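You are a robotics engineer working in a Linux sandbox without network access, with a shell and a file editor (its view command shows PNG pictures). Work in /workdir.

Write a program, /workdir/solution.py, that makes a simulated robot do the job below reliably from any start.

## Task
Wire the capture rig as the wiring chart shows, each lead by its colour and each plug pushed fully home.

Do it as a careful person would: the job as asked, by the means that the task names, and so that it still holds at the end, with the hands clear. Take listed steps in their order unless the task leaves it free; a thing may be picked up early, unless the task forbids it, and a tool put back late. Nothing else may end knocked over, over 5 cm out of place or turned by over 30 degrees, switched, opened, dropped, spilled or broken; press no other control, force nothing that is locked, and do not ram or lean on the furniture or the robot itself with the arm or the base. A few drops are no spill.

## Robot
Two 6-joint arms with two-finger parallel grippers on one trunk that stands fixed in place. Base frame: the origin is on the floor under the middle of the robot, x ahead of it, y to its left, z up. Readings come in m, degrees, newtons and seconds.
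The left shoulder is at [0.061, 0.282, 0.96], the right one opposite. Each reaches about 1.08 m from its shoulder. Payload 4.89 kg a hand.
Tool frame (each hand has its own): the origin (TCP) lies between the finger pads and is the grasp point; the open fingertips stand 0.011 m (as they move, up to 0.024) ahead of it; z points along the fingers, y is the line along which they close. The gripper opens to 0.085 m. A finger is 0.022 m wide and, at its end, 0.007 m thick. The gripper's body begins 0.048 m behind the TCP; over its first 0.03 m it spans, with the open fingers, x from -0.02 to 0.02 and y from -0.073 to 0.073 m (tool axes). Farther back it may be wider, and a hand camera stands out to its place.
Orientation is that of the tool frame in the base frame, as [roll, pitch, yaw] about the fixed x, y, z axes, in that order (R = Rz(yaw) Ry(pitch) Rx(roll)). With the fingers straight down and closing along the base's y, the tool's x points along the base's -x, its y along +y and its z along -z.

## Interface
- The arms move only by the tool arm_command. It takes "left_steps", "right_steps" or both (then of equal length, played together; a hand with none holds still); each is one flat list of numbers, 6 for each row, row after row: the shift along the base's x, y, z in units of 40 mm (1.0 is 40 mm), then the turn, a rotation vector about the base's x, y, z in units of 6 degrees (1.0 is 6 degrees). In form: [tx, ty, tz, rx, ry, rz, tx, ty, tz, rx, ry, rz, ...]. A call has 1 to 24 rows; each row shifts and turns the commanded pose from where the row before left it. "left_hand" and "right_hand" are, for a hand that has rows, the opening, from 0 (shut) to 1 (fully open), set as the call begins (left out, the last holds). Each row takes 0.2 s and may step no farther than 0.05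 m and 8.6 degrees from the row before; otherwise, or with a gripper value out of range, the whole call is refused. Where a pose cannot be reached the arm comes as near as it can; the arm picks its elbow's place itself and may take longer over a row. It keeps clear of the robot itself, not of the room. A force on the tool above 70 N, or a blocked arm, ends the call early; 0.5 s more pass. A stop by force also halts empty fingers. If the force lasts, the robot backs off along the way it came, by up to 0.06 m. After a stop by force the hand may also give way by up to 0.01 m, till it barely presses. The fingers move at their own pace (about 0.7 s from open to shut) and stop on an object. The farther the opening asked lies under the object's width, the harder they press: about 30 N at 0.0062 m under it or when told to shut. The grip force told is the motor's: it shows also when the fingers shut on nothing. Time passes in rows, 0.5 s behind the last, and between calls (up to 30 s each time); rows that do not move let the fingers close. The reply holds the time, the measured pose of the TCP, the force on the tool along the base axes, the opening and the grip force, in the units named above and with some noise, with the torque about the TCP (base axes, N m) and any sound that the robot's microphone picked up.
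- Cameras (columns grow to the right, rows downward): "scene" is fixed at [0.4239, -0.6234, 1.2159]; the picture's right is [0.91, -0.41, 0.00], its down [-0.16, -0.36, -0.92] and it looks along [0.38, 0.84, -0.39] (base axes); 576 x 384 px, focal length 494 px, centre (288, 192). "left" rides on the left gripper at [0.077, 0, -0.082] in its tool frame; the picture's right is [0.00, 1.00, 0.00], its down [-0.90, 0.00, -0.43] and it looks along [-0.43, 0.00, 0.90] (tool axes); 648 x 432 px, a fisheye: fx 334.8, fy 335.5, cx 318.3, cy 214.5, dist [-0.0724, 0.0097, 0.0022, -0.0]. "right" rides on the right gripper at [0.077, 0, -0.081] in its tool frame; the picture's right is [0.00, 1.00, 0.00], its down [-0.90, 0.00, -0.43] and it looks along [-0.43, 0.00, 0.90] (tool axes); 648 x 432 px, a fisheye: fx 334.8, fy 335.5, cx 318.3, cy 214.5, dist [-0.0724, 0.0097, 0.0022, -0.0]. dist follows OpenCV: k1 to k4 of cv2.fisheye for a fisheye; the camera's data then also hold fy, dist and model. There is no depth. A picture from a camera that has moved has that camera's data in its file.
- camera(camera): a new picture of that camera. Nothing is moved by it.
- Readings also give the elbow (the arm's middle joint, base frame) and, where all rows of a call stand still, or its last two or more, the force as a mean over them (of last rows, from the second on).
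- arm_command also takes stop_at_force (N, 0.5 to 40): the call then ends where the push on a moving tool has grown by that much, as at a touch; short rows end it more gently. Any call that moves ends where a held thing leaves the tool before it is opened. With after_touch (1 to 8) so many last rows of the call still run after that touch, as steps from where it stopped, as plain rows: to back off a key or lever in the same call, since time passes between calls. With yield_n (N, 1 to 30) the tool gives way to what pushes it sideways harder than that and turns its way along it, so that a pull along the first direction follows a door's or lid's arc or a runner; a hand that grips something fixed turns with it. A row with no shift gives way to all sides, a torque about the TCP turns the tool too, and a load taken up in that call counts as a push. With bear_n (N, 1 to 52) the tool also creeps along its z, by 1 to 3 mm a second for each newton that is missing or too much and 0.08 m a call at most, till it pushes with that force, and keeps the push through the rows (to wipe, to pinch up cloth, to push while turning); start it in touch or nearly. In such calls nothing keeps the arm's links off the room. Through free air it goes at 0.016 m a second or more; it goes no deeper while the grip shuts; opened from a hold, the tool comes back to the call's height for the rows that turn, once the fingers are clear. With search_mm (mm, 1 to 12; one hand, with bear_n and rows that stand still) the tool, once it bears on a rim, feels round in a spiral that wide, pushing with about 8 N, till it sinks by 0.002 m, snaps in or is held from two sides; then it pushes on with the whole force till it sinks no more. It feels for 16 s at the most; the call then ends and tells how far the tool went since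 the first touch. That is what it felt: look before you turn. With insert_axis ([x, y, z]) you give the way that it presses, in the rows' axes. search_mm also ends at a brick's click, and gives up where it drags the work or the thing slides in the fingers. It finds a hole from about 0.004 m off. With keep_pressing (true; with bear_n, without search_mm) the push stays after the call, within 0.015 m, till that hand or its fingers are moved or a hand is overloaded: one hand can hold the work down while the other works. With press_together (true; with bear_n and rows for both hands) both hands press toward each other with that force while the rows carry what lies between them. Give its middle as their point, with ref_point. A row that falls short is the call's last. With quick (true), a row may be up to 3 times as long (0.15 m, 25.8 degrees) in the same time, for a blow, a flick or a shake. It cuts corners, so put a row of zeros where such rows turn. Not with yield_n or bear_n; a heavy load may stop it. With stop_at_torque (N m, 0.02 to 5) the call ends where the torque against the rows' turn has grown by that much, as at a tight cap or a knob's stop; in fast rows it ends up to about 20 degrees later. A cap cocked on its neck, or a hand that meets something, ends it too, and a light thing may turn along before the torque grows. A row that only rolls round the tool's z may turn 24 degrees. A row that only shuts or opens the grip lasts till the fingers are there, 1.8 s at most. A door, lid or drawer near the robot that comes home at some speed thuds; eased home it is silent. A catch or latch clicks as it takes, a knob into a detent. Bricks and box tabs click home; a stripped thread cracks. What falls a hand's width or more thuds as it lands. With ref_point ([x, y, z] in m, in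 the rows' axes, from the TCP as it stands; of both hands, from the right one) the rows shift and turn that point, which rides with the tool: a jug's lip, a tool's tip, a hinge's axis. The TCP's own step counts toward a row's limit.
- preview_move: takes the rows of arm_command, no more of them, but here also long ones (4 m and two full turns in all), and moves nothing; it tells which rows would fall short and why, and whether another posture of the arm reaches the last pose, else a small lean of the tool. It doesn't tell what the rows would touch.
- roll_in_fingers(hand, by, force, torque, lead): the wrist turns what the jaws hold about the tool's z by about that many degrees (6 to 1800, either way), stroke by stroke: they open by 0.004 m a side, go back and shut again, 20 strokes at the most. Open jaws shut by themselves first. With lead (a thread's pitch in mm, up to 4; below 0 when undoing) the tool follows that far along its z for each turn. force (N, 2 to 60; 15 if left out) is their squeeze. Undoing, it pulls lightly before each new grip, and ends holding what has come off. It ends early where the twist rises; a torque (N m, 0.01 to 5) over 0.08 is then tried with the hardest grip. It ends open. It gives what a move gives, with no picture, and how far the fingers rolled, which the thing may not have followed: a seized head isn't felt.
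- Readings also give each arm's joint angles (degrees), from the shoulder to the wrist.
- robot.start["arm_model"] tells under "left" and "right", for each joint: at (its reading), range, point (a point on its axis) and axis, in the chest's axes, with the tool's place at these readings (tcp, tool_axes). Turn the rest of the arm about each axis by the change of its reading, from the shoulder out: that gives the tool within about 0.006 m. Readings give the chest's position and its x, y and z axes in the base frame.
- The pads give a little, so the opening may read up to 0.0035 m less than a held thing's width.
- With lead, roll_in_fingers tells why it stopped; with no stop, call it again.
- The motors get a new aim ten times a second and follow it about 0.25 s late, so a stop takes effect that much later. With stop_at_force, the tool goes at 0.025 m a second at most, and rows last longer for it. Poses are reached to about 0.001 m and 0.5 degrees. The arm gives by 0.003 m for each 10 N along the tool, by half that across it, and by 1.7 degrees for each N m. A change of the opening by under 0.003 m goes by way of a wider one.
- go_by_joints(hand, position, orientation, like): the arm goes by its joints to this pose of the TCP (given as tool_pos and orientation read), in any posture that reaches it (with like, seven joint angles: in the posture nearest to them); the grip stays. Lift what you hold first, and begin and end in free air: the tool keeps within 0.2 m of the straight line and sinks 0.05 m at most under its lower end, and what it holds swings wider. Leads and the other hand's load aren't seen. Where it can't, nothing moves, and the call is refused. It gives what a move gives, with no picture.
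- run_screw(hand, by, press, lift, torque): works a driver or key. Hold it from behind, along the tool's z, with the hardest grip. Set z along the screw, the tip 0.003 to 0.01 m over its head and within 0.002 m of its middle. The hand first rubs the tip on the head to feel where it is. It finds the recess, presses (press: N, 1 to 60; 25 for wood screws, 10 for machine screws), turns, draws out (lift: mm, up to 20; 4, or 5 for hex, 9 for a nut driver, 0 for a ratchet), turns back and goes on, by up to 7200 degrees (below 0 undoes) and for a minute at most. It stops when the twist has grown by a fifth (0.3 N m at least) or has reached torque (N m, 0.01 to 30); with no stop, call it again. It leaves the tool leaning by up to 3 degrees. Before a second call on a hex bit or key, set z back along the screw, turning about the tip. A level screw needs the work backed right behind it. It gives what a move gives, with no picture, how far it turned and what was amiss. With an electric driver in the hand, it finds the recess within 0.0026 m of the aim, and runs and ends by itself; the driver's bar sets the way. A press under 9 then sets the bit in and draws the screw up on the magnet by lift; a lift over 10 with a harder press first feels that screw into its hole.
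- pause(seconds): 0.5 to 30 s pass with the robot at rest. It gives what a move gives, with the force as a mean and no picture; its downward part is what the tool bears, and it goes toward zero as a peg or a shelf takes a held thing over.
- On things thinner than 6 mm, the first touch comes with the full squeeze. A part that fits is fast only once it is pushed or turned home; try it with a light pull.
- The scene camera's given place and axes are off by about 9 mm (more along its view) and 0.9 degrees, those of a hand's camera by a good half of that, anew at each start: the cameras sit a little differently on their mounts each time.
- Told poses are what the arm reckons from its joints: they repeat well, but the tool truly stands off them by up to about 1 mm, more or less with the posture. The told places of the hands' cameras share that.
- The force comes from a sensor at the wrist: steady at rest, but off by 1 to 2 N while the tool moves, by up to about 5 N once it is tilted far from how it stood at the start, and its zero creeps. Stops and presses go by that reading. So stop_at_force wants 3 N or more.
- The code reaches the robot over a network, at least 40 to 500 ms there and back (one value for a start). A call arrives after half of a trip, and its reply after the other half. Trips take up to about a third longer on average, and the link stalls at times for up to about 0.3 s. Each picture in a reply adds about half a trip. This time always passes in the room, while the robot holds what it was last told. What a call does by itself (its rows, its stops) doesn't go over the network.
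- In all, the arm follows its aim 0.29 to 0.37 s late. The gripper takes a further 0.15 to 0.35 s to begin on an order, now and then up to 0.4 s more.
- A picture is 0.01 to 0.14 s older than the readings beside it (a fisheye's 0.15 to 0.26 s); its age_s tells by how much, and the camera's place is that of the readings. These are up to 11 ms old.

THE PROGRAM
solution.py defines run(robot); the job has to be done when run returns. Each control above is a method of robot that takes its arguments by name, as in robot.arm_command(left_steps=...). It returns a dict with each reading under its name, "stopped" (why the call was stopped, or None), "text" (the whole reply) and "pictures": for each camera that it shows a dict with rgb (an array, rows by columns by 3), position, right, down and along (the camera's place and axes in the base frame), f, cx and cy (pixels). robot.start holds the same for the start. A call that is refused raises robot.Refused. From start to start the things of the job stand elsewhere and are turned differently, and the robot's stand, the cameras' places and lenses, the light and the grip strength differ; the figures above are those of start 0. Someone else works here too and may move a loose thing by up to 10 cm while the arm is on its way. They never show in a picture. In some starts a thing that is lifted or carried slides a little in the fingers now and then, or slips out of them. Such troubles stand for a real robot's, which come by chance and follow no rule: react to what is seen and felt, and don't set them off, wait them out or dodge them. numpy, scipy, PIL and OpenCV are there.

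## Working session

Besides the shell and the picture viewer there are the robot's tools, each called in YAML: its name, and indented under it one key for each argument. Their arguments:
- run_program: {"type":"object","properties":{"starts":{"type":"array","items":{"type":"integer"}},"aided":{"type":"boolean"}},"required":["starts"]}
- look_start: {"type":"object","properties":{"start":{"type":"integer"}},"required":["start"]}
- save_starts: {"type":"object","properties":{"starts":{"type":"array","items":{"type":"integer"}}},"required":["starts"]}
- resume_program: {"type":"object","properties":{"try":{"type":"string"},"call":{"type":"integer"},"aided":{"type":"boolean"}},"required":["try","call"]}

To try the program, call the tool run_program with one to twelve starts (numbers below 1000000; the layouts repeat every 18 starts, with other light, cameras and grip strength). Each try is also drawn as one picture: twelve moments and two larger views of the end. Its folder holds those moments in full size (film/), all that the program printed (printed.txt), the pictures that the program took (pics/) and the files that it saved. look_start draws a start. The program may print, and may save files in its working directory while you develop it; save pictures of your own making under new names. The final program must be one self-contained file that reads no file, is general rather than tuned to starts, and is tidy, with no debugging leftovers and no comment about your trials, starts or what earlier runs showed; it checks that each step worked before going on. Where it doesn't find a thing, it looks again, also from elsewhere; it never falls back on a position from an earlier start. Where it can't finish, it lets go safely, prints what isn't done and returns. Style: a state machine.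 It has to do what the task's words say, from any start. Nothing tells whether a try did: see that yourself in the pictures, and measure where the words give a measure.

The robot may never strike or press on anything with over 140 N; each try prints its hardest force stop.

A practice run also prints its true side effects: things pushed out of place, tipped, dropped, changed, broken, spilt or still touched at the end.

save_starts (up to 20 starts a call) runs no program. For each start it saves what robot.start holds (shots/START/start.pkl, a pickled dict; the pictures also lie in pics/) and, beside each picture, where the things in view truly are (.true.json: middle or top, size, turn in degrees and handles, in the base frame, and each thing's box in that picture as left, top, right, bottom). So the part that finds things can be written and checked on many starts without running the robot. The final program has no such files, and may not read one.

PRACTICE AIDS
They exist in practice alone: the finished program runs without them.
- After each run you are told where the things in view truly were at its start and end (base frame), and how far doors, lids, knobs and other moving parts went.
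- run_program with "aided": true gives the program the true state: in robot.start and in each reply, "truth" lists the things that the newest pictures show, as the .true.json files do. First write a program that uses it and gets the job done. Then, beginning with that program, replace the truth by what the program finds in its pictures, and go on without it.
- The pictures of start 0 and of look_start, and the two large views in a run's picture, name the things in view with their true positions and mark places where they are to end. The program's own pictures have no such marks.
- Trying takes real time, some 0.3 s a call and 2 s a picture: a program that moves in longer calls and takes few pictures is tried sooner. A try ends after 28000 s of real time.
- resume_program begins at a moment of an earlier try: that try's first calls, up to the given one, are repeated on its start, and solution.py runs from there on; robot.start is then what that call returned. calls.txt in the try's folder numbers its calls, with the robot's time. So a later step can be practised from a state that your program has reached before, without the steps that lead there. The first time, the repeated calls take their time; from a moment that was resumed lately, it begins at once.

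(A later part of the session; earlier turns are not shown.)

```bash
cd /workdir/dev; cat p3_leads.py p4_plugs.py
```

```text
# ---------------------------------------------------------------------------------------------
# Leads. From here on, places are given in the rig's frame.
# ---------------------------------------------------------------------------------------------

# The wiring chart: each lead's sockets, the outer one first.
CHART = {"green": ("CAM 2 DATA", "hub CAM 2"), "blue": ("CAM 1 DATA", "hub CAM 1"),
         "yellow": ("STROBE SYNC", "hub LIGHT"), "red": ("BATTERY OUT", "hub POWER")}
HUES = {"red": (-25, 11), "yellow": (41, 75), "green": (95, 170), "blue": (195, 255)}
CHROMA = {"red": (1, -0.5, -0.5), "yellow": (0.5, 0.5, -1), "green": (-1, 1, 0), "blue": (-1, 0, 1)}
TABLE, TABLE_FRONT, TABLE_LEFT, BENCH_RIGHT = -SOCKET_HEIGHT, -0.247, 0.455, -0.585
CABLE_RADIUS, CABLE_LENGTH = 2.25 * MM, 0.44


def lead_masks(view):
    """For each lead, the pixels of its colour."""
    if "masks" not in view.cache:
        hue, saturation, value = np.moveaxis(cv2.cvtColor(view.balanced(), cv2.COLOR_RGB2HSV), -1, 0)
        chroma = saturation * value
        strength = chroma / (value + 0.15)
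        view.cache["masks"] = {}
        for colour, (low, high) in HUES.items():
            vivid = strength + chroma > 0.68 if colour == "yellow" else (strength > 0.21) & (chroma > 0.08)
            view.cache["masks"][colour] = vivid & ((hue - low) % 360 < high - low)
    return view.cache["masks"]


def case_mask(view, colour):
    """The pixels of the case that has a lead's colour."""
    mask = np.zeros(view.rgb.shape[:2], np.uint8)
    for case, middle, half, depth, top in CASES:
        if case == colour:
            corners = np.mgrid[-0.002:depth + 0.002:2j, middle - half - 0.002:middle + half + 0.002:2j,
                               RAIL_TOP - 0.003:top + 0.002:2j].reshape(3, -1).T
            cv2.fillConvexPoly(mask, cv2.convexHull(np.round(view.project(corners)).astype(np.int32)), 1)
    return mask > 0


def hidden_mask(view, colour):
    """Where a lead may be hidden: behind the fingers or other leads, or against its own case."""
    hidden = case_mask(view, colour) | (view.balanced().max(2) < 0.3)
    for other, mask in lead_masks(view).items():
        if other != colour:
            hidden |= mask
    return cv2.dilate(hidden.astype(np.uint8), np.ones((5, 5), np.uint8)) > 0


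def centre_line(view, colour):
    """Pixels along the middle of a lead, the half width there, and a map of the distance from them."""
    mask = (lead_masks(view)[colour] & ~case_mask(view, colour)).astype(np.uint8)
    fine = cv2.resize(cv2.GaussianBlur(mask * np.uint8(255), (0, 0), 0.7), None, fx=2, fy=2) > 110
    depth = cv2.distanceTransform(fine.astype(np.uint8), cv2.DIST_L2, cv2.DIST_MASK_PRECISE)
    smooth = cv2.GaussianBlur(depth, (0, 0), 1.2)
    ridge = (depth > 1.5) & (smooth >= cv2.dilate(smooth, np.ones((3, 3), np.uint8)) - 0.4)
    ridge &= cv2.Laplacian(smooth, cv2.CV_32F) < -0.25
    rows, columns = np.nonzero(ridge)
    _, keep = np.unique(rows // 5 * 1000 + columns // 5, return_inverse=True)
    count = np.bincount(keep)
    uv = np.c_[np.bincount(keep, columns), np.bincount(keep, rows)] / np.maximum(count, 1)[:, None]
    distance = cv2.distanceTransform((~ridge).astype(np.uint8), cv2.DIST_L2, cv2.DIST_MASK_PRECISE)
    uv = uv[count > 2]
    if not len(uv):
        return uv, np.zeros(0), np.full(mask.shape, 99, np.float32)
    distance = cv2.resize(distance, mask.shape[::-1], interpolation=cv2.INTER_AREA) / 2
    return (uv - 0.5) / 2, sample(depth, uv) / 2, distance


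def on_table(points, margin=0.0):
    return (points[..., 0] > TABLE_FRONT + margin) & (points[..., 1] < TABLE_LEFT - margin)


def lead_points(views, colour):
    """Points along a lead, found where three views agree, each with the lead's radius there."""
    lines = [centre_line(view, colour) for view in views]
    costs = [np.where(hidden_mask(view, colour), np.minimum(line[2], 1.8), np.minimum(line[2], 5.0)).astype(np.float32)
             for view, line in zip(views, lines)]
    heights = TABLE + CABLE_RADIUS + np.arange(-60, 86) * 1.5 * MM
    found = [np.zeros((0, 4))]
    for view, (uv, half_width, _) in zip(views, lines):
        if not len(uv):
            continue
        points = view.at_height(uv[:, None], heights)
        each = np.array([sample(cost, other.project(points), 1.8) for other, cost in zip(views, costs)
                         if other is not view])
        misfit = each.sum(0) + 0.5 * np.minimum(np.abs(heights - TABLE - CABLE_RADIUS) / 0.012, 1 + abs(heights))
        misfit[(each.min(0) > 1.0) | (on_table(points, 0.008) & (heights < TABLE - 0.001))] = 99
        misfit[(points[..., 0] < -0.45) | ((points[..., 0] > 0.004) & (heights < RAIL_TOP))] = 99
        best = points[np.arange(len(uv)), misfit.argmin(1)]
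        radius = half_width / view.focal[0] * np.linalg.norm(best - view.place, axis=1)
        found.append(np.c_[best, radius][misfit.min(1) < 3.1])
    found = np.vstack(found)
    found = found[(found[:, 0] < 0.09) & (found[:, 1] > BENCH_RIGHT) & (found[:, 1] < TABLE_LEFT + 0.15)]
    if len(found):
        tree = cKDTree(found[:, :3])
        found = found[tree.query_ball_point(found[:, :3], 0.006, return_length=True) >= 6]
    return found


def trace(points, start, direction):
    """Follows a lead's points from start, as straight as it can. Returns places about 8 mm apart."""
    path, left = [np.asarray(start, float)], np.asarray(points)
    length = 0.0
    while len(left) and length < CABLE_LENGTH + 0.03:
        left = left[np.linalg.norm(left - path[-1], axis=1) > 0.005]
        distance = np.linalg.norm(left - path[-1], axis=1)
        bend = np.arccos(np.clip(unit(left - path[-1]) @ direction, -1, 1))
        cost = np.abs(distance - 0.008) / 0.012 + (bend / 0.7) ** 2
        if not len(left) or cost.min() > 5:
            break
        step = left[np.linalg.norm(left - left[cost.argmin()], axis=1) < 0.0035].mean(0) - path[-1]
        left = left[np.linalg.norm(left - path[-1] - step / 2, axis=1) > 0.004]
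        direction = unit(0.5 * direction + unit(step))
        path += [path[-1] + step * (k + 1) / count for count in [int(np.linalg.norm(step) / 0.012) + 1]
                 for k in range(count)]
        length += np.linalg.norm(step)


# ---------------------------------------------------------------------------------------------
# Plugs. A plug's pose is [x, y, z, yaw, rise, roll] of the middle of its body's front.
# ---------------------------------------------------------------------------------------------

@dataclass(frozen=True)
class Shape:
    """A plug: a rounded box with a cone behind it and a metal tip before it. lying: its axis over a table."""
    width: float
    height: float
    length: float
    rounding: float
    tip: float
    lying: float
    cone: float = 0.0123
    cone_wide: float = 0.00525
    cone_narrow: float = 0.00315

    @property
    def rear(self):
        return self.length + self.cone

    def distance(self, points):
        """Signed distance from the coloured surface, for points in the plug's own axes."""
        x = points[..., 0]
        over = np.abs(points + [self.length / 2, 0, 0]) - np.array([self.length, self.width, self.height]) / 2
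        over = over + self.rounding
        box = np.linalg.norm(np.maximum(over, 0), axis=-1) + np.minimum(over.max(-1), 0) - self.rounding
        radius = np.hypot(points[..., 1], points[..., 2])
        side = radius - np.interp(-x, [self.length, self.rear], [self.cone_wide, self.cone_narrow])
        cone = np.maximum(side, np.maximum(x + self.length, -self.rear - x))
        return np.minimum(np.minimum(box, cone), np.maximum(radius - CABLE_RADIUS, x + self.length))


DATA_PLUG = Shape(0.0152, 0.0150, 0.0275, 0.0025, 0.013, 0.007)
SHAPES = {"green": DATA_PLUG, "blue": DATA_PLUG, "yellow": Shape(0.0127, 0.0129, 0.0283, 0.0037, 0.014, 0.006),
          "red": Shape(0.0127, 0.0129, 0.0283, 0.0037, 0.010, 0.006)}


def along_plug(pose, x):
    return pose[:3] + np.multiply.outer(x, frame_axes(*pose[3:])[:, 0])


def outline(view, colour, middle):
    """Rays along a lead's edge near middle, where it stands against something plain."""
    mask = lead_masks(view)[colour]
    if ("chroma", colour) not in view.cache:
        soft = cv2.GaussianBlur(mask.astype(np.float32), (0, 0), 1.3)
        chroma = view.balanced() @ np.float32(CHROMA[colour]) / (view.balanced().max(2) + 0.1)
        view.cache["chroma", colour] = (chroma, np.dstack(np.gradient(soft)[::-1]))
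    chroma, slope = view.cache["chroma", colour]
    uv = np.argwhere(mask & ~ndimage.binary_erosion(mask))[:, ::-1].astype(float)
    uv = uv[view.shows(uv, 6) & (np.linalg.norm(np.cross(view.rays(uv), middle - view.place), axis=-1) < 0.034)]
    if not len(uv):
        return np.zeros((0, 3))
    outward, offsets = -unit(sample(slope, uv)), np.arange(-3.5, 3.6, 0.25)
    line = uv[:, None] + outward[:, None] * offsets[:, None]
    profile, beyond = sample(chroma, line), sample(view.balanced(), line[:, -1])
    inside, outside = profile[:, :14].max(1), profile[:, -4:].mean(1)
    share = np.clip((profile - outside[:, None]) / np.maximum(inside - outside, 1e-3)[:, None], 0, 1)
    share[np.arange(len(offsets)) < profile[:, :14].argmax(1)[:, None]] = 1
    edge = offsets[0] + 0.25 * (share.sum(1) - 0.5)
    plain = (beyond.max(1) > 0.33) & (np.ptp(beyond, axis=1) < 0.4 * beyond.max(1)) & (outside < 0.4 * inside)
    return view.rays(uv + outward * edge[:, None])[plain]


def outline_misfit(shape, pose, place, rays):
    """By how much rays miss a plug's surface, and where along the plug they pass it."""
    axes = frame_axes(*pose[3:])
    origin, rays = (place - pose[:3]) @ axes, rays @ axes
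    nearest = rays @ ([-shape.rear / 2, 0, 0] - origin)
    for span in (0.028, 0.004, 0.0006):
        lengths = nearest[:, None] + np.linspace(-span, span, 15)
        distance = shape.distance(origin + rays[:, None] * lengths[..., None])
        nearest = lengths[np.arange(len(rays)), distance.argmin(1)]
    return distance.min(1), origin[0] + rays[:, 0] * nearest


def fit_plug(views, colour, guess, leeway, to_pose=lambda x: x):
    """The values near guess that fit a plug's outline best, and the share of its edge that they fit."""
    shape, x = SHAPES[colour], np.array(guess, float)
    edges = [(view, outline(view, colour, along_plug(to_pose(x), -shape.rear / 2))) for view in views]
    for gate in (0.004, 0.002):
        used = []
        for view, rays in edges:
            miss, where = outline_misfit(shape, to_pose(x), view.place, rays)
            near = (np.abs(miss) < gate) & (where > -shape.rear - 0.004)
            pixel = np.linalg.norm(to_pose(x)[:3] - view.place) / view.focal[0]
            used.append((view.place, rays[near][::near.sum() // 90 + 1], pixel))

        def misfits(step):
            pose = to_pose(guess + step * leeway)
            return np.concatenate([outline_misfit(shape, pose, place, rays)[0] / pixel / 0.6
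                                   for place, rays, pixel in used] + [step])

        fit = least_squares(misfits, (x - guess) / leeway + 0.01, loss="soft_l1", max_nfev=12, xtol=1e-3,
                            jac=lambda step: approx_fprime(step, misfits, 0.01))
        x = guess + fit.x * leeway
    errors = np.abs(fit.fun[:-len(x)])
    return x, float((errors < 1.5).sum() / max(len(errors), 30 * len(views)))


def plug_probes(shape):
    """Places in and around a plug (its own axes) with the weight that its colour counts there."""
    half = shape.width / 2
    body = [[x, y, 0] for x in (-0.003, -0.010, -0.018, -0.025) for y in (-0.6 * half, 0, 0.6 * half)]
    tail = [[-x, 0, 0] for x in (0.032, 0.037, 0.042, 0.047)]
    around = [[0.008, y, 0] for y in (-0.5 * half, 0, 0.5 * half)]
    around += [[x, side * y, 0] for side in (-1, 1) for x, y in ((-0.006, half + 0.005), (-0.022, half + 0.005),
                                                                 (-0.038, 0.008), (-0.044, 0.007))]
    return np.array(body + tail + around), np.r_[[1 / 20] * 12, [1 / 10] * 4, [-1 / 8] * 3, [-1 / 16] * 8]


def find_plugs(views, colour, points):
    """Poses of the lead's plugs that the views show, the clearest first."""
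    probes, weights = plug_probes(SHAPES[colour])
    seen = [cv2.GaussianBlur(np.where(case_mask(view, colour), 0.5, lead_masks(view)[colour]).astype(np.float32),
                             (0, 0), 0.8) for view in views]
    turns = [(yaw, rise, 0.0) for yaw in range(-180, 180, 10) for rise in (-22, 0, 22)]
    offsets = np.array([(probes + [0.014, 0, 0]) @ frame_axes(*angles).T for angles in turns])
    middles = points[points[:, 3] > 0.0045, :3]
    middles = middles[np.unique(np.round(middles / 0.003), axis=0, return_index=True)[1]][:150]
    if not len(middles):
        return []
    scores = np.sort([sample(image, view.project(middles[:, None, None] + offsets)) @ weights
                      for view, image in zip(views, seen)], axis=0)
    scores = scores[-2:].mean(0) * 0.8 + scores[0] * 0.2
    plugs = []
    while len(plugs) < 2 and scores.max() > 0.55:
        row, column = np.unravel_index(scores.argmax(), scores.shape)
        guess = np.r_[middles[row] + 0.014 * frame_axes(*turns[column])[:, 0], turns[column]]
        pose, share = fit_plug(views, colour, guess, np.array([0.003, 0.003, 0.003, 8, 10, 4]))
        scores[np.linalg.norm(middles - middles[row], axis=1) < 0.006] = 0
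        if share > 0.5:
            plugs.append(pose)
            scores[SHAPES[colour].distance((middles - pose[:3]) @ frame_axes(*pose[3:])) < 0.003] = 0
    return plugs


def seated_pose(socket):
    return np.array([0.0, SOCKETS[socket][0], 0.0, 0.0, 0.0, 0.0])


def at_socket(plug, socket):
    return np.linalg.norm((plug - seated_pose(socket))[:3] * [0.4, 1, 1]) < 0.008


def standing_out(view, colour, socket):
    """How far a lead's plug stands out of a socket, or None if the picture shows none there."""
    shape, seat = SHAPES[colour], seated_pose(socket)
    rays = outline(view, colour, along_plug(seat, -shape.rear / 2 - 0.005))
    pixel = np.linalg.norm(seat[:3] - view.place) / view.focal[0]
    gaps, scores = np.arange(-4, 34) * 0.5 * MM, []
    for gap in gaps:
        fits = [outline_misfit(shape, seat + [-gap, aside, 0, 0, 0, 0], view.place, rays) for aside in (-0.7 * MM, 0, 0.7 * MM)]
        scores.append(max(np.exp(-(miss / (0.8 * MM)) ** 2)[where > -shape.rear - 0.018 + gap].sum() for miss, where in fits))
    best = int(np.argmax(scores))
    return float(gaps[best]) if scores[best] * pixel > shape.rear else None
```

```bash
cd /workdir/dev; cat p5_arm.py p6_grasps.py
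```

```text
# ---------------------------------------------------------------------------------------------
# The arms. A pose is [x, y, z, yaw, tilt, roll]: fingers down, leaning by tilt toward yaw and by
# roll to the left of it, with the camera trailing behind.
# ---------------------------------------------------------------------------------------------

FULL_OPENING = 0.085
FLIP = np.diag([-1.0, 1.0, -1.0])
CAMERA_IN_TOOL = np.array([0.077, 0.0, -0.082])
GAZE_IN_TOOL = unit(np.array([-0.43, 0.0, 0.90]))
TOOL_LENGTH, WRIST_LINK, WRIST_OFFSET, LINKS_REACH = 0.242, 0.100, 0.127, 0.800
STILL = np.zeros(6)
GENTLE, SNAGGED, FIRM, HARD = 4, 7, 20, 30


def tool_axes(pose):
    return frame_axes(*pose[3:]) @ FLIP


def shifted(pose, shift):
    return pose + np.r_[shift, 0.0, 0.0, 0.0]


def gaze_pose(target, yaw, tilt, distance):
    """The pose that puts target in the middle of the hand's picture."""
    pose = np.r_[target, yaw, tilt, 0.0]
    return shifted(pose, -tool_axes(pose) @ (GAZE_IN_TOOL * distance + CAMERA_IN_TOOL))


class Arm:
    """One arm with its gripper and camera. Once it is calibrated, it works in the rig's frame."""

    def __init__(self, robot, name, readings):
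        self.robot, self.name, self.readings = robot, name, readings
        self.side = 1.0 if name == "left" else -1.0
        joints = readings["arm_model"][name]["point"]
        self.shoulder = np.array(readings["chest position"]) + joints[0]
        self.mount, self.frame, self.yaw, self.heard = np.zeros(6), NO_SHIFT, 0.0, ""

    def reading(self, key):
        return self.readings[f"{self.name}_{key}"]

    @property
    def pose(self):
        axes = Rotation.from_euler("xyz", self.reading("orientation"), degrees=True).as_matrix()
        yaw, tilt, roll = frame_angles(self.frame.axes.T @ axes @ FLIP)
        return np.r_[self.frame.to_local(self.reading("tool_pos")), self.yaw + wrap(yaw - self.yaw), tilt, roll]

    @property
    def gap(self):
        return float(self.reading("finger_gap"))

    def within_turn(self, yaw):
        """The same heading as a yaw that the wrist reaches, or None."""
        yaw = wrap(yaw + 20 * self.side) - 20 * self.side
        return yaw if abs(yaw + 20 * self.side) < 162 else None

    def reaches(self, pose):
        along = tool_axes(pose)[:, 2]
        wrist = pose[:3] - TOOL_LENGTH * along - self.frame.to_local(self.shoulder)
        outward = unit(wrist * [1, 1, 0])
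        link = WRIST_LINK * unit(outward - (outward @ along) * along)
        level = np.sqrt(max(wrist[0] ** 2 + wrist[1] ** 2 - WRIST_OFFSET ** 2, 0.0)) - link @ outward
        return np.hypot(level, wrist[2] - link[2]) < LINKS_REACH

    def leaning(self, place, yaw, tilt=0.0):
        """A pose at place that leans outward no more than it takes to reach it."""
        away = np.radians(yaw_of(place - self.frame.to_local(self.shoulder)) - yaw)
        for lean in range(0, 41, 2):
            pose = np.r_[place, yaw, tilt + lean * np.cos(away), lean * np.sin(away)]
            if self.reaches(pose):
                break
        return pose

    def play(self, rows, gap=None, **options):
        """Runs up to 24 rows. Returns why they were stopped, or None."""
        if gap is not None:
            options[f"{self.name}_hand"] = float(np.clip(gap / FULL_OPENING, 0, 1))
        options[f"{self.name}_steps"] = [float(value) for row in rows for value in row]
        reply = self.robot.arm_command(**options)
        self.readings.update(reply)
        self.heard += str(reply.get("heard") or "")
        return reply["stopped"]

    def go(self, *poses, step=0.035, turn_step=7.5, rest=0, **options):
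        """Moves through poses. Returns why it was stopped, or None."""
        path = [self.pose]
        for pose in poses:
            start, change = path[-1], pose - path[-1]
            angle = np.hypot(abs(change[3]) + abs(change[5]), change[4])
            count = int(max(np.linalg.norm(change[:3]) / step, angle / turn_step)) + 1
            path += [start + change * (k + 1) / count for k in range(count)]
        path += [path[-1]] * rest
        for first in range(0, len(path) - 1, 24):
            part, rows = path[first:first + 25], []
            for before, after in zip(part, part[1:]):
                twist = Rotation.from_matrix(tool_axes(after) @ tool_axes(before).T).as_rotvec(degrees=True)
                rows.append(np.r_[self.frame.axes @ (after[:3] - before[:3]) / 0.04, self.frame.axes @ twist / 6])
            self.yaw = (part[0][3] + part[-1][3]) / 2
            stopped = self.play(np.round(rows, 7), **options)
            self.yaw = self.pose[3]
            if stopped:
                return stopped
        return None

    def settle(self, pose):
        """Works off what is left between the pose reached and the pose wanted."""
        for _ in range(2):
            if np.linalg.norm(self.pose[:3] - pose[:3]) > 0.7 * MM:
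                self.go(pose, step=0.002, stop_at_force=GENTLE)

    def set_gap(self, gap):
        self.play([STILL] * 4, gap)

    def look(self):
        return View(self.robot.camera(camera=self.name)["pictures"][self.name], self.mount, self.frame)

    def rise(self):
        """Goes straight up, and a little away from the rig, till it is clear of everything."""
        pose = self.pose
        if pose[2] < 0.09:
            self.go(shifted(pose, [-0.01, 0.0, 0.10 - pose[2]]), step=0.02)

    def park(self):
        self.go(np.r_[self.frame.to_local([0.55, 0.44 * self.side, 1.02]), 0.0, 0.0, 0.0])


# ---------------------------------------------------------------------------------------------
# Where the fingers fit
# ---------------------------------------------------------------------------------------------

FINGERTIP = 0.0238
CABLE_GAP, PLUG_SLACK, RELEASE_GAP = 0.013, 0.013, 0.028
GRIP_BEHIND, GRIP_DEPTH, GRIP_TILT = 0.017, 0.0195, 10.0
HOVER, HANG_X, TOUCH_X, CARRY_Z = 0.045, -0.09, -0.04, 0.058
# The gripper by height over its tips: half size along the jaws, across them, share of the gap in that.
GRIPPER_HEIGHTS = np.array([0, 12, 36, 44, 50, 57, 75, 100, 110]) * MM
GRIPPER_ALONG = np.array([11, 11, 12, 20, 20, 20, 20, 22, 45]) * MM
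GRIPPER_ACROSS = np.array([7, 10, 15, 20, 26, 32, 49, 60, 60]) * MM
GRIPPER_SPREAD = np.array([1, 1, 1, 1, 1, 1, 0.5, 0.25, 0.25])
CAMERA_HEIGHT, CAMERA_REACH = 0.070, 0.115
# Where the camera stands for a scan (x, outward from its middle, z), and how far to each side it holds.
SCAN_PLACES = ((-0.15, 0.12, 0.29), (-0.33, 0.02, 0.25), (-0.24, -0.12, 0.27))
SCAN_SPAN = 0.25


def fixed_obstacles():
    """Points on the rig and along the table's front edge, each with a radius."""
    boxes = [(0.0, middle - half, RAIL_TOP, depth, middle + half, top) for _, middle, half, depth, top in CASES]
    boxes += [(0.003, -RAIL_HALF_LENGTH, TABLE, 0.06, RAIL_HALF_LENGTH, RAIL_TOP),
              (0.020, -0.300, 0.030, 0.06, -0.200, 0.120),
              (TABLE_FRONT, BENCH_RIGHT, TABLE - 0.03, TABLE_FRONT + 0.008, TABLE_LEFT, TABLE - 0.009)]
    grids = [np.meshgrid(*[np.linspace(low, high, int((high - low) / 0.008) + 2)
                           for low, high in zip(box[:3], box[3:])]) for box in boxes]
    points = np.vstack([np.reshape(grid, (3, -1)).T for grid in grids])
    return np.c_[points, np.full(len(points), 0.002)]


FIXED_OBSTACLES = fixed_obstacles()


def room_for(pose, gap, obstacles):
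    """The least distance between the gripper and obstacles (points with radii)."""
    obstacles = obstacles[np.linalg.norm(obstacles[:, :2] - pose[:2], axis=1) < 0.16]
    x, y, z = ((obstacles[:, :3] - pose[:3]) @ tool_axes(pose)).T
    height = FINGERTIP - z + obstacles[:, 3]
    along = np.where((x > 0) & (height > CAMERA_HEIGHT), CAMERA_REACH, np.interp(height, GRIPPER_HEIGHTS, GRIPPER_ALONG))
    across = np.interp(height, GRIPPER_HEIGHTS, GRIPPER_ACROSS + GRIPPER_SPREAD * gap / 2)
    beside = np.maximum(np.abs(x) - along, np.abs(y) - across) - obstacles[:, 3]
    return float(np.maximum(beside, -height).min(initial=0.05))


@dataclass
class Scan:
    """Three views of a stretch of the table, and each lead's points (with radii) in them."""
    middle: float
    views: list
    leads: dict

    def obstacles(self, colour, held):
        """All that is in the way, leaving out the points of one lead that held picks."""
        own = self.leads[colour]
        return np.vstack([FIXED_OBSTACLES, own[~held(own[:, :3])]]
                         + [points for other, points in self.leads.items() if other != colour])

    def loose_plugs(self, colour):
        plugs = [laid_to_rest(colour, plug) for plug in find_plugs(self.views, colour, self.leads[colour])]
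        return [plug for plug in plugs
                if abs(plug[1] - self.middle) < SCAN_SPAN and not any(at_socket(plug, socket) for socket in SOCKETS)]


def laid_to_rest(colour, plug):
    """A plug's pose put right by what is known of the table, if it is seen to lie on it."""
    shape, plug = SHAPES[colour], plug.copy()
    rise = plug[4] if abs(plug[4]) > 4 else 0.0
    resting = TABLE + shape.lying + max(np.sin(np.radians(rise)) * shape.length, 0.0)
    if abs(plug[2] - resting) < 0.0035:
        plug[2], plug[4] = resting, rise
    return plug


def plug_grip(arm, plug):
    """The pose in which an arm takes a plug by its body, or None."""
    yaw, tilt = arm.within_turn(plug[3]), np.clip(GRIP_TILT + plug[4], -5, 20)
    if yaw is None or not -3 < tilt - plug[4] < 21:
        return None
    pose = np.r_[along_plug(plug, -GRIP_BEHIND), yaw, tilt, 0.0]
    pose = shifted(pose, -GRIP_DEPTH * tool_axes(pose)[:, 2])
    if on_table(pose, -0.025):
        tips = FINGERTIP * np.cos(np.radians(tilt)) + 0.011 * np.sin(np.radians(abs(tilt)))
        pose[2] = max(pose[2], TABLE + tips + 0.001)
    return pose if arm.reaches(pose) else None


def plug_room(arm, scan, colour, plug):
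    """How much room the gripper has at a plug; far below zero if it can't take it at all."""
    pose, shape = plug_grip(arm, plug), SHAPES[colour]
    if pose is None or plug[2] < TABLE:
        return -1.0

    def held(points):
        local = (points - plug[:3]) @ frame_axes(*plug[3:])
        return (shape.distance(local) < 0.004) & (local[:, 0] > -shape.rear - 0.02)

    return room_for(pose, shape.width + PLUG_SLACK, scan.obstacles(colour, held))


def arc_lengths(path):
    return np.r_[0.0, np.cumsum(np.linalg.norm(np.diff(path, axis=0), axis=1))]


def cable_path(points, colour, loose_plugs, socket):
    """The cable as a row of places from a loose end on, and the length from that end to each."""
    def from_plug(plug):
        return trace(points, along_plug(plug, -SHAPES[colour].rear), -frame_axes(*plug[3:])[:, 0])

    paths = [(path, arc_lengths(path)) for path in map(from_plug, loose_plugs)]
    paths = sorted(paths, key=lambda path: -path[1][-1])
    if paths and paths[0][1][-1] > (0.12 if socket else CABLE_LENGTH / 2 + 0.03):
        return paths[0]
    if socket:
        path = from_plug(seated_pose(socket))
        return path[::-1], CABLE_LENGTH - arc_lengths(path)[::-1]
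    paths = []
    for seed in points[::len(points) // 6 + 1]:
        near = points[np.linalg.norm(points - seed, axis=1) < 0.012]
        tangent = np.linalg.svd(near - near.mean(0))[2][0]
        paths.append(np.vstack([trace(points, seed, tangent)[:0:-1], trace(points, seed, -tangent)]))
    path = max(paths, key=lambda path: arc_lengths(path)[-1] * (arc_lengths(path)[-1] < CABLE_LENGTH + 0.12))
    return path, arc_lengths(path) + (CABLE_LENGTH - arc_lengths(path)[-1]) / 2


def way_to_plugs(path, lengths):
    """The way that a lead opens, from its bend toward its plugs; short if it lies straight."""
    before, bend, after = np.array([np.interp(CABLE_LENGTH / 2 + np.array([-0.12, 0.0, 0.12]), lengths, values)
                                    for values in path.T]).T
    return ((before + after) / 2 - bend) * [1, 1, 0]


@dataclass
class Hold:
    """A grip on a cable, and how the lead will hang from it."""
    pose: np.ndarray
    stretch: np.ndarray     # places of the cable in and next to the jaws
    ends: np.ndarray        # where the loose plugs lie
    short: float            # the shortest and the longest length of cable that will hang
    long: float
    lay_yaw: float          # the tool's yaw that turns the plugs toward the rig
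    offset: np.ndarray      # how far the plugs then hang out from under the fingers


def cable_hold(arm, scan, colour, path, lengths, anchored, crosswise, avoid):
    """The best grip for lifting a lead: its middle, or near the loose plug if the other is in. Or None."""
    best, best_score = None, -np.inf
    opening, ends = way_to_plugs(path, lengths), path[0] if anchored else (path[0] + path[-1]) / 2
    for index in range(1, len(path) - 1):
        place, length, tangent = path[index], lengths[index], unit(path[index - 1] - path[index + 1])
        if anchored:
            amiss, short, long = abs(length - (0.09 if crosswise else 0.035)) / 0.06, length, length
        else:
            off_middle = abs(length - CABLE_LENGTH / 2) + max(lengths[0], 0.0)
            amiss, short, long = off_middle / 0.015, CABLE_LENGTH / 2 - off_middle, CABLE_LENGTH / 2 + off_middle
        lowest = TABLE + FINGERTIP - 0.002 if on_table(place, -0.024) else -np.inf
        if abs(tangent[2]) > 0.75 or not 0.012 < short <= CABLE_LENGTH / 2 or place[2] < lowest - FINGERTIP + 0.002:
            continue
        stretch = path[max(index - 3, 0):index + 4]
        dense = cKDTree(np.linspace(stretch[:-1], stretch[1:], 4).reshape(-1, 3))
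        obstacles = scan.obstacles(colour, lambda points: dense.query(points)[0] < 0.0045)
        for flip in (1, -1):
            yaw = arm.within_turn(yaw_of(flip * tangent))
            if yaw is None:
                continue
            across = 90.0 * np.copysign(1, np.cross(opening, heading(yaw))[2])
            if anchored:
                lay_yaw, along = across if crosswise else 90.0 - 90.0 * flip, flip
            else:
                lay_yaw = wrap(yaw - yaw_of(opening)) if np.linalg.norm(opening) > 0.05 else across
                along = heading(lay_yaw)[0]
            pose = np.r_[place[:2], max(place[2] + 0.014, lowest), yaw, 0.0, 0.0]
            room = room_for(pose, CABLE_GAP, obstacles)
            score = min(room, 0.003) / 0.0015 - amiss - abs(lay_yaw - yaw) / 400 - abs(yaw) / 600
            score -= 2 * sum(np.linalg.norm(place[:2] - tried[:2]) < 0.012 for tried in avoid)
            if room > -0.002 and score > best_score and abs(lay_yaw) < 115 and arm.reaches(pose):
                offset = 0.07 * along * heading(lay_yaw)
                best, best_score = Hold(pose, stretch, ends, short, min(long, 0.30), lay_yaw, offset), score
    return best


def cable_shift(view, colour, hold):
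    """How far to the side of a hold the picture shows the cable, or None if it isn't there."""
    shifts = np.multiply.outer(np.arange(-20, 21) * 0.5 * MM, heading(hold.pose[3] + 90))
    distance = sample(centre_line(view, colour)[2], view.project(hold.stretch + shifts[:, None]), 99.0)
    misfit = np.sort(distance, axis=1)[:, :len(hold.stretch) // 2 + 1].mean(1)
    best = np.argmin(misfit + np.linalg.norm(shifts, axis=1) / 0.004)
    return shifts[best] if misfit[best] < 3.0 else None


def lifting_path(arm, hold, start, top):
    """Poses that peel a lead off the table toward its loose plugs till it hangs in front of the rig."""
    poses, nearest = [], HANG_X - np.linalg.norm(hold.offset) / 2
    for angle in np.radians([20, 40, 60]):
        place = hold.ends + (start[:3] - hold.ends) * np.cos(angle)
        place[0], place[2] = min(place[0], nearest), start[2] + (hold.long + 0.015) * np.sin(angle)
        poses.append(arm.leaning(place, start[3]))
    return poses + [arm.leaning(np.r_[poses[-1][:2], max(top, poses[-1][2])], start[3])]


def laying_path(arm, hold, lane):
    """Poses that set a hanging lead on its plugs near the rig and draw it down away from there.

    The path ends so that no more than the lead's bend reaches over the table's front edge.
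    """
    first, last = hold.short + 0.008, min(CABLE_LENGTH / 2 + 0.034, hold.short + 0.08)
    poses = []
    for share in (0.03, 0.2, 0.38, 0.55, 0.72, 0.87, 1.0):
        radius, angle = first + (last - first) * share ** 1.5, share * np.pi / 2
        back = radius * np.sin(angle) + max(hold.offset[0], 0.0) * (1 - np.sin(angle))
        height = 0.021 + 0.009 * share + radius * np.cos(angle)
        poses.append(arm.leaning(np.array([TOUCH_X - back, lane - hold.offset[1], TABLE + height]), hold.lay_yaw))
    return [arm.leaning(poses[0][:3] + [0.0, 0.0, hold.long - hold.short + 0.025], hold.lay_yaw)] + poses


@dataclass
class PlugInHand:
    """Where a held plug's tip is in the tool's frame, and the tilt of the tool that levels the plug."""
    tip: np.ndarray
    tilt: float

    @classmethod
    def taken(cls, colour, plug, pose):
        tip = (along_plug(plug, SHAPES[colour].tip) - pose[:3]) @ tool_axes(pose)
        return cls(tip * [1, 0, 1], pose[4] - plug[4])

    def pose_at(self, socket, depth):
        """The tool's pose when the tip is that deep in a socket."""
        pose = seated_pose(socket) + [depth, 0, 0, 0, self.tilt, 0]
        return shifted(pose, -tool_axes(pose) @ self.tip)

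    def depth(self, pose):
        return float(pose[0] + tool_axes(pose)[0] @ self.tip)


def next_plug(arm, scan, colour, plugs, sockets, avoid):
    """The loose plug that is best taken next and the socket for it, or None."""
    best, best_score = None, -np.inf
    for plug in plugs:
        room = plug_room(arm, scan, colour, plug)
        others = [other[1] for other in plugs if other is not plug] or [np.median(scan.leads[colour][:, 1])]
        socket = (max if plug[1] > others[0] else min)(sockets, key=lambda name: SOCKETS[name][0])
        if room < 0 or not arm.reaches(PlugInHand.taken(colour, plug, plug_grip(arm, plug)).pose_at(socket, 0.015)):
            continue
        apart = (SOCKETS[socket][0] - others[0]) * np.sign(plug[1] - others[0])
        score = min(room, 0.004) / 0.002 + np.clip(apart, -0.04, 0.08) / 0.04
        score += 0.2 * (socket == sockets[0]) - 2 * sum(np.linalg.norm(plug[:2] - tried[:2]) < 0.015 for tried in avoid)
        if score > best_score:
            best, best_score = (plug, socket), score
    return best
```

```bash
cd /workdir/dev; cat p7_job.py; cat debug.py build.sh
```

```text
# ---------------------------------------------------------------------------------------------
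# The job
# ---------------------------------------------------------------------------------------------

# Where along the rail each lead is laid before it is plugged in, in the order of laying.
LANES = {"yellow": -0.30, "green": -0.09, "red": 0.30, "blue": 0.09}
SPARE_LANE, LANE_HALF_WIDTH, OVERREACH = -0.47, 0.095, 0.09
LEAD_OF = {socket: colour for colour, sockets in CHART.items() for socket in sockets}
HOME_WITHIN = 2.2 * MM
MOST_SETBACKS, MOST_INSPECTIONS = 12, 4


class State(Enum):
    SURVEY = auto()
    CHOOSE = auto()
    FIND = auto()
    PLAN_CABLE = auto()
    TAKE_CABLE = auto()
    LAY = auto()
    PLAN_PLUG = auto()
    TAKE_PLUG = auto()
    CARRY = auto()
    INSERT = auto()
    PUT_BACK = auto()
    CHECK = auto()
    RECOVER = auto()
    INSPECT = auto()
    FINISH = auto()
    DONE = auto()


def survey(arm):
    """Finds the rig and calibrates an arm's camera on its sockets. Tells whether that worked."""
    for outward, distance in ((0.08, 0.33), (0.0, 0.38), (0.15, 0.36), (0.04, 0.28)):
        arm.go(gaze_pose([0.85, outward * arm.side, 0.79], 0.0, 30.0, distance), gap=FULL_OPENING, rest=2)
        views = [arm.look()]
        rig, score = find_rig(views[0])
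        if score < 0.45:
            continue
        spots = [spot_sockets(views[0], rig, 0.02)]
        mount, rig, _ = calibrate(views, spots, rig, np.zeros(6))
        for y, yaw, tilt in ((0.05, -35, 25), (0.05, 0, 5), (0.08, 25, 25), (0.19, 0, 30)):
            arm.go(gaze_pose(rig.to_base([-0.01, y * arm.side, 0.0]), yaw * arm.side, tilt, 0.22), rest=2)
            views.append(arm.look())
            views[-1].set_mount(mount)
            spots.append(spot_sockets(views[-1], rig, 0.02))
            mount, rig, _ = calibrate(views, spots, rig, mount)
        spots = [spot_sockets(view, rig, 0.003) for view in views]
        mount, rig, misfit = calibrate(views, spots, rig, mount)
        if misfit < 0.7 and sum(map(len, spots)) >= 16:
            arm.mount, arm.frame = mount, rig
            return True
    return False


def middle_of(points):
    return float(np.percentile(points[:, 1], [3, 97]).mean())


class Job:
    """The state machine. Each state is the method of its name, which returns the next state."""

    def __init__(self, robot):
        readings = dict(robot.start)
        self.left, self.right = (Arm(robot, hand, readings) for hand in HANDS)
        self.arm = self.right
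        self.known = {colour: np.zeros((0, 4)) for colour in CHART}
        self.unsorted, self.spare_used = list(LANES), False
        self.seated, self.due, self.inspections, self.inspected_at = set(), [], 0, None
        self.setbacks, self.missed, self.refused = Counter(), {colour: [] for colour in CHART}, Counter()
        self.colour = self.lane = self.scan = self.plugs = self.hold = None
        self.plug = self.socket = self.in_hand = None

    def use(self, side):
        """Makes the arm on that side the working one, with the other out of its way."""
        arm = self.left if side > 0 else self.right
        if arm is not self.arm:
            self.arm.park()
            self.arm = arm
        return arm

    def open_sockets(self, colour):
        return [socket for socket in CHART[colour] if socket not in self.seated]

    def take_scan(self, middle):
        """Looks at the table around middle from three places and updates what is known of the leads."""
        arm, views = self.use(middle + 0.03 * self.arm.side), []
        for x, outward, z in SCAN_PLACES:
            tilt = np.degrees(np.arctan2(-x, z - TABLE)) - 38.5
            pose = np.array([x, middle + outward * arm.side, z, 0.0, tilt, 0.0])
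            arm.go(arm.leaning(pose[:3] - tool_axes(pose) @ CAMERA_IN_TOOL, 0.0, tilt), gap=FULL_OPENING, rest=2)
            views.append(arm.look())
        self.scan = Scan(middle, views, {colour: lead_points(views, colour) for colour in CHART})
        for colour, new in self.scan.leads.items():
            old = self.known[colour]
            self.known[colour] = np.vstack([old[np.abs(old[:, 1] - middle) > SCAN_SPAN],
                                            new[np.abs(new[:, 1] - middle) <= SCAN_SPAN]])

    def expect_at(self, lane):
        self.known[self.colour] = np.array([[x, lane + aside, TABLE, CABLE_RADIUS]
                                            for x in np.linspace(-0.3, -0.1, 11) for aside in (-0.055, 0.055)])

    def free_lane(self, near, span, legs):
        """The lane within span of near where legs (offsets from it) keep farthest from other leads."""
        others = np.vstack([points for colour, points in self.known.items() if colour != self.colour])
        taken = np.r_[others[(others[:, 0] > -0.18) & (others[:, 0] < -0.04), 1], TABLE_LEFT + 0.02, BENCH_RIGHT,
                      [SOCKETS[socket][0] for socket in self.seated]]
        lanes = near + np.linspace(-span, span, 33)
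        clearance = np.abs(np.add.outer(lanes, legs)[..., None] - taken).min((1, 2))
        return float(lanes[np.argmax(np.minimum(clearance, 0.06) - 0.1 * np.abs(lanes - near))])

    def next_to_sort(self, unsorted):
        """A lead whose lane is free and that lane; else one that is in the way and the spare lane."""
        def blockers(colour):
            return [other for other in unsorted if other != colour
                    and np.sum(np.abs(self.known[other][:, 1] - LANES[colour]) < LANE_HALF_WIDTH) > 8]

        for colour in unsorted:
            if not blockers(colour):
                return colour, LANES[colour]
        blocker = blockers(unsorted[0])[0]
        if not self.spare_used and middle_of(self.known[blocker]) < 0.05:
            return blocker, SPARE_LANE
        return unsorted[0], LANES[unsorted[0]]

    def setback(self, what, place=None):
        print(f"{self.colour} lead: {what}")
        self.setbacks[self.colour] += 1
        if place is not None:
            self.missed[self.colour].append(place)
        return State.RECOVER

    def hopeless(self, colour):
        """Whether a lead's plugs have failed too often as it lies."""
        return len(self.missed[colour]) >= 3 or self.refused[colour] >= 2

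    def holds(self, width):
        return width - 0.0028 < self.arm.gap < width + 0.002

    # -- States ---------------------------------------------------------------------------------

    def survey(self):
        for side in (1, -1):
            if not survey(self.use(side)):
                print("The rig's sockets could not be made out.")
                return State.FINISH
            self.take_scan(0.2 * side)
        return State.CHOOSE

    def choose(self):
        to_do = [colour for colour in CHART if self.open_sockets(colour) and self.setbacks[colour] < MOST_SETBACKS]
        unsorted = [colour for colour in self.unsorted if self.setbacks[colour] < 4]
        if unsorted:
            self.colour, self.lane = self.next_to_sort(unsorted)
        elif to_do:
            self.colour, self.lane = min(to_do, key=lambda colour: self.setbacks[colour] // 5), None
        else:
            return State.INSPECT
        return State.FIND

    def find(self):
        known = self.known[self.colour]
        for middle in ([middle_of(known)] if len(known) else []) + [0.0, 0.3, -0.35]:
            for _ in range(2):
                self.take_scan(float(np.clip(middle, -0.45, 0.38)))
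                points = self.scan.leads[self.colour]
                if len(points) < 60:
                    break
                middle = middle_of(points)
                if abs(middle - self.scan.middle) < 0.11:
                    self.plugs = self.scan.loose_plugs(self.colour)
                    return State.PLAN_PLUG if self.lane is None else State.PLAN_CABLE
        self.setbacks[self.colour] += 3
        return self.setback("not found")

    def plan_cable(self):
        colour, sockets = self.colour, self.open_sockets(self.colour)
        anchor = next((socket for socket in CHART[colour] if socket not in sockets), None)
        path, lengths = cable_path(self.scan.leads[colour][:, :3], colour, self.plugs, anchor)
        place = path[0 if anchor else np.argmin(np.abs(lengths - CABLE_LENGTH / 2))]
        side = np.sign(self.lane) if place[1] * np.sign(self.lane) > -0.06 else -np.sign(self.lane)
        self.hold = cable_hold(self.use(side), self.scan, colour, path, lengths, anchor,
                               self.refused[colour] >= 2, self.missed[colour])
        return State.TAKE_CABLE if self.hold else self.setback("no place to take its cable")

    def take_cable(self):
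        arm, hold = self.arm, self.hold
        arm.go(shifted(hold.pose, UP * 0.11), shifted(hold.pose, UP * HOVER), gap=CABLE_GAP, rest=2)
        shift = cable_shift(arm.look(), self.colour, hold)
        if shift is None:
            return self.setback("its cable is no longer where it was")
        pose = shifted(hold.pose, shift)
        if arm.go(shifted(pose, UP * 0.025), pose, step=0.0025, stop_at_force=GENTLE):
            if arm.pose[2] > pose[2] + 0.005:
                return self.setback("the fingers met something over its cable", pose)
            arm.go(shifted(arm.pose, UP * 1.2 * MM))
        arm.set_gap(0.0)
        return State.LAY if self.holds(2 * CABLE_RADIUS) else self.setback("the fingers missed its cable", pose)

    def lay(self):
        arm, hold = self.arm, self.hold
        lane = arm.side * max(arm.side * self.lane, -OVERREACH)
        top = hold.long + (0.08 if self.seated else 0.03)
        over_lane, arc = np.array([HANG_X, lane, top]) - hold.offset, laying_path(arm, hold, lane)
        stopped = (arm.go(*lifting_path(arm, hold, arm.pose, top), step=0.02, rest=2)
                   or arm.go(arm.leaning(over_lane, hold.lay_yaw), step=0.015, turn_step=5, rest=4)
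                   or arm.go(*arc[:-1], step=0.012))
        self.expect_at(arm.pose[1])
        if stopped or not self.holds(2 * CABLE_RADIUS):
            return self.setback("its cable slipped out of the fingers")
        arm.go(arc[-1], step=0.005, stop_at_force=GENTLE)
        self.missed[self.colour], self.refused[self.colour] = [], 0
        self.spare_used |= lane == SPARE_LANE
        if lane == LANES[self.colour] and self.colour in self.unsorted:
            self.unsorted.remove(self.colour)
        return State.RECOVER

    def plan_plug(self):
        colour, sockets = self.colour, self.open_sockets(self.colour)
        arm = self.use(LANES[colour])
        choice = next_plug(arm, self.scan, colour, self.plugs, sockets, self.missed[colour])
        all_safe = sum(on_table(plug, 0.045) for plug in self.plugs) >= len(sockets)
        if choice and (all_safe or len(sockets) == 1 or self.setbacks[colour] > 5) and not self.hopeless(colour):
            self.plug, self.socket = choice
            return State.TAKE_PLUG
        self.setback("no plug lies ready to be taken; laying it anew")
        if len(sockets) == 2:
            self.lane = self.free_lane(LANES[colour], 0.06, (-0.055, 0.055))
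        else:
            self.lane = self.free_lane(SOCKETS[sockets[0]][0] + 0.03 * arm.side, 0.12, (0.0,))
        return State.PLAN_CABLE

    def take_plug(self):
        arm, shape = self.arm, SHAPES[self.colour]
        pose = plug_grip(arm, self.plug)
        arm.go(shifted(pose, UP * 0.11), shifted(pose, UP * HOVER), gap=shape.width + PLUG_SLACK, rest=2)
        if not at_socket(self.plug, self.socket):
            plug, share = fit_plug([arm.look()], self.colour, self.plug, np.array([0.003, 0.003, 0.0001, 6, 0.3, 1]))
            pose = plug_grip(arm, plug)
            if share < 0.5 or pose is None:
                return self.setback("its plug is no longer where it was", self.plug)
            self.plug = plug
        if arm.go(shifted(pose, UP * 0.025), pose, step=0.003, stop_at_force=GENTLE):
            if arm.pose[2] > pose[2] + 0.004:
                return self.setback("the fingers met something over its plug", self.plug)
            arm.go(shifted(arm.pose, UP * MM))
        arm.set_gap(0.0)
        if not self.holds(shape.width):
            return self.setback("the fingers missed its plug", self.plug)
        self.in_hand = PlugInHand.taken(self.colour, self.plug, arm.pose)
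        return State.INSERT if at_socket(self.plug, self.socket) else State.CARRY

    def carry(self):
        arm, at = self.arm, lambda depth: self.in_hand.pose_at(self.socket, depth)
        lifted = arm.pose
        lifted[0], lifted[2] = min(lifted[0], -0.08), CARRY_Z
        stopped = arm.go(lifted, shifted(at(-0.045), UP * 0.035), at(-0.025), at(-0.010),
                         step=0.012, turn_step=5, stop_at_force=SNAGGED)
        if not self.holds(SHAPES[self.colour].width):
            return self.setback("its plug slipped out of the fingers")
        if stopped:
            self.setback("its plug was held up on the way", self.plug)
            return State.PUT_BACK
        arm.settle(at(-0.010))
        return State.INSERT

    def insert(self):
        arm, shape = self.arm, SHAPES[self.colour]

        def push(force):
            ahead = shape.tip + 0.004 + force * 0.5 * MM - self.in_hand.depth(arm.pose)
            arm.go(shifted(arm.pose, [max(ahead, 0.004), 0.0, 0.0]), step=0.002, stop_at_force=force)

        arm.heard = ""
        push(GENTLE)
        if self.in_hand.depth(arm.pose) < 0.004:
            arm.play([STILL] * 3, bear_n=FIRM, search_mm=5, insert_axis=arm.frame.axes[:, 0].tolist())
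        for force in (FIRM, HARD):
            if "snap" not in arm.heard and self.in_hand.depth(arm.pose) > 0.003:
                push(force)
        if not self.holds(shape.width):
            return self.setback("its plug slipped out of the fingers")
        if "snap" not in arm.heard and self.in_hand.depth(arm.pose) < shape.tip - 0.003:
            self.refused[self.colour] += 1
            self.setback(f"its plug would not go into {self.socket}")
            return State.PUT_BACK
        arm.set_gap(RELEASE_GAP)
        arm.rise()
        self.due.insert(0, self.socket)
        return State.CHECK

    def put_back(self):
        arm, plug = self.arm, self.plug
        if at_socket(plug, self.socket):
            plug = np.array([-0.09, plug[1], TABLE + SHAPES[self.colour].lying, 0.0, 0.0, 0.0])
        down, back = plug_grip(arm, plug), arm.pose
        back[0] = min(back[0], -0.075)
        arm.go(back, step=0.005, stop_at_force=FIRM)
        arm.go(np.r_[back[:2], CARRY_Z, back[3:]], np.r_[down[:2], CARRY_Z, down[3:]], step=0.012, stop_at_force=SNAGGED)
        arm.go(np.r_[arm.pose[:2], down[2], arm.pose[3:]], step=0.004, stop_at_force=GENTLE)
        return State.RECOVER

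    def check(self):
        """Looks at the next socket that is due, from up to three sides: is its plug fully home?"""
        self.socket = self.due.pop(0)
        self.colour, seat = LEAD_OF[self.socket], seated_pose(self.socket)
        arm, gaps = self.use(seat[1]), []
        for yaw in (0.0, -25.0, 25.0):
            arm.go(gaze_pose(along_plug(seat, -0.025), yaw * arm.side, 8.0, 0.21), rest=2)
            gaps += [gap for gap in [standing_out(arm.look(), self.colour, self.socket)] if gap is not None]
            if gaps and gaps[-1] < HOME_WITHIN:
                self.seated.add(self.socket)
                self.missed[self.colour], self.refused[self.colour] = [], 0
                return State.CHECK if self.due else State.CHOOSE
        self.seated.discard(self.socket)
        self.setback(f"no plug is fully home in {self.socket}")
        if gaps and self.setbacks[self.colour] < MOST_SETBACKS:
            self.plug = shifted(seat, [-np.median(gaps), 0.0, 0.0])
            return State.TAKE_PLUG
        return State.RECOVER

    def recover(self):
        """Lets go of whatever is in the fingers and takes the hand clear."""
        if self.arm.gap < RELEASE_GAP - 0.004:
            self.arm.set_gap(RELEASE_GAP)
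        self.arm.rise()
        return State.CHECK if self.due else State.CHOOSE

    def inspect(self):
        """Has all sockets looked at, till a whole round finds nothing to mend."""
        mended = sum(self.setbacks.values())
        if not self.seated or self.inspections == MOST_INSPECTIONS or mended == self.inspected_at:
            return State.FINISH
        self.inspections, self.inspected_at = self.inspections + 1, mended
        self.due = [socket for socket in SOCKETS if socket in self.seated][::int(self.arm.side)]
        return State.CHECK

    def finish(self):
        self.arm.park()
        for socket, colour in LEAD_OF.items():
            if socket not in self.seated:
                print(f"Not done: the {colour} lead is not plugged into {socket}.")
        if len(self.seated) == len(SOCKETS):
            print("All eight plugs are home.")
        return State.DONE


def run(robot):
    job, state = Job(robot), State.SURVEY
    while state is not State.DONE:
        state = getattr(job, state.name.lower())()


# ---- development wrapper ----
import pickle, time
_LOG = open('log.txt', 'w')
np.set_printoptions(precision=4, suppress=True, linewidth=200)
_REC, _TAG, _TRUTH, _N = [], ['survey'], [None], [0]
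def log(*a): print(*a, file=_LOG, flush=True)
def _look(self):
    rep = self.robot.camera(camera=self.name); _N[0] += 1; _TRUTH[0] = rep.get('truth')
    _REC.append(dict(tag=_TAG[0], hand=self.name, mount=self.mount.copy(), truth=_TRUTH[0], pose=self.pose, gap=self.gap, frame=(self.frame.origin, self.frame.yaw)))
    pickle.dump(_REC, open('rec.pkl', 'wb'))
    return View(rep['pictures'][self.name], self.mount, self.frame)
Arm.look = _look
_play = Arm.play
def _play2(self, rows, gap=None, **o):
    h = self.heard; s = _play(self, rows, gap, **o); _N[0] += 1
    if s or self.heard != h: log('    call', _N[0], 'stop:', (s or '')[:110], '| heard', self.heard[len(h):], self.pose, 'gap', self.gap, 'F', self.reading('ft_force'))
    return s
Arm.play = _play2
_go = Arm.go
def _go2(self, *p, **o):
    s = _go(self, *p, **o); e = self.pose - p[-1]
    if not s and (np.linalg.norm(e[:3]) > 0.003 or np.abs(e[3:]).max() > 1.5): log('    SHORT', _N[0], p[-1], e)
    return s
Arm.go = _go2
def _spy(name, show):
    f = globals()[name]
    def g(*a, **k):
        r = f(*a, **k); log('    ' + name, show(r, *a)); return r
    globals()[name] = g
_spy('standing_out', lambda r, *a: r); _spy('cable_shift', lambda r, *a: r); _spy('plug_room', lambda r, *a: (round(r, 4), a[3]))
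_spy('cable_path', lambda r, *a: (len(r[0]), r[0][0], r[0][-1], r[1][[0, -1]]))
_scan = Job.take_scan
def _scan2(self, middle):
    t = _TAG[0]; _TAG[0] = f'scan {self.colour} {middle:.3f}'; log('    scan', round(middle, 3), 'rec', len(_REC)); _scan(self, middle); _TAG[0] = t
    log('     ', {c: len(p) for c, p in self.scan.leads.items()})
Job.take_scan = _scan2
def _true(job):
    return [(job.arm.frame.to_local(t['centre']), t.get('yaw'), t.get('tilt')) for t in _TRUTH[0] or [] if t['name'] == f'{job.colour} plug']
_STATES = []
def _dump(job, state):
    d = {k: v for k, v in vars(job).items() if k not in ('left', 'right', 'arm', 'scan', 'hold', 'in_hand')}
    _STATES.append(pickle.dumps(dict(call=_N[0], state=state.name, job=d, arm=job.arm.name, hold=job.hold and vars(job.hold), in_hand=job.in_hand and vars(job.in_hand),
        model=job.arm.readings['arm_model'], arms={a.name: (a.mount, a.frame.origin, a.frame.yaw, a.yaw) for a in (job.left, job.right)})))
    pickle.dump(_STATES, open('states.pkl', 'wb'))
def restore(robot, blob):
    import base64, zlib
    d = pickle.loads(zlib.decompress(base64.b64decode(blob))); start = dict(robot.start); start.setdefault('arm_model', d['model'])
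    class R:
        def __getattr__(s, k): return start if k == 'start' else getattr(robot, k)
    if 'chest position' not in start or 'left_tool_pos' not in start: start.update(robot.pause(seconds=0.5)); _N[0] += 1
    job = Job(R()); vars(job).update(d['job']); _N[0] += d['call']
    for a in (job.left, job.right):
        a.mount, o, y, a.yaw = d['arms'][a.name]; a.frame = Rig(o, y)
    job.arm = getattr(job, d['arm']); job.hold = d['hold'] and Hold(**d['hold']); job.in_hand = d['in_hand'] and PlugInHand(**d['in_hand'])
    return job, State[d['state']]
def _wrap(name):
    f = getattr(Job, name)
    def g(self):
        _TAG[0] = f'{name} {self.colour} {self.socket}'; t = time.process_time(); n = _N[0]; r = f(self)
        extra = {'survey': lambda: [(a.frame.origin, a.frame.yaw, a.mount) for a in (self.left, self.right)], 'choose': lambda: (self.colour, self.lane), 'find': lambda: (self.plugs, _true(self)),
                 'plan_cable': lambda: self.hold and (self.hold.pose, round(float(self.hold.short), 3), round(float(self.hold.long), 3), round(float(self.hold.lay_yaw)), self.hold.offset[:2], self.lane), 'take_cable': lambda: (self.arm.pose, self.arm.gap),
                 'plan_plug': lambda: (self.socket, self.plug), 'take_plug': lambda: (self.plug, self.arm.gap, self.in_hand), 'check': lambda: self.socket,
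                 'insert': lambda: self.arm.heard}.get(name, lambda: '')()
        log(f'[{n}-{_N[0]} t={self.arm.readings["clock"]:.0f} cpu={time.process_time() - t:.1f}]', name, self.arm.name, '->', r.name, extra); _dump(self, r); return r
    setattr(Job, name, g)
for _s in State:
    if _s is not State.DONE: _wrap(_s.name.lower())
_setback = Job.setback
def _setback2(self, what, place=None):
    log('  SETBACK', self.colour, what); return _setback(self, what, place)
Job.setback = _setback2
#!/bin/bash
cd /workdir/dev; cat p[0-9]_*.py "$@" > ../solution.py; python3 -m py_compile ../solution.py && wc -l ../solution.py
```

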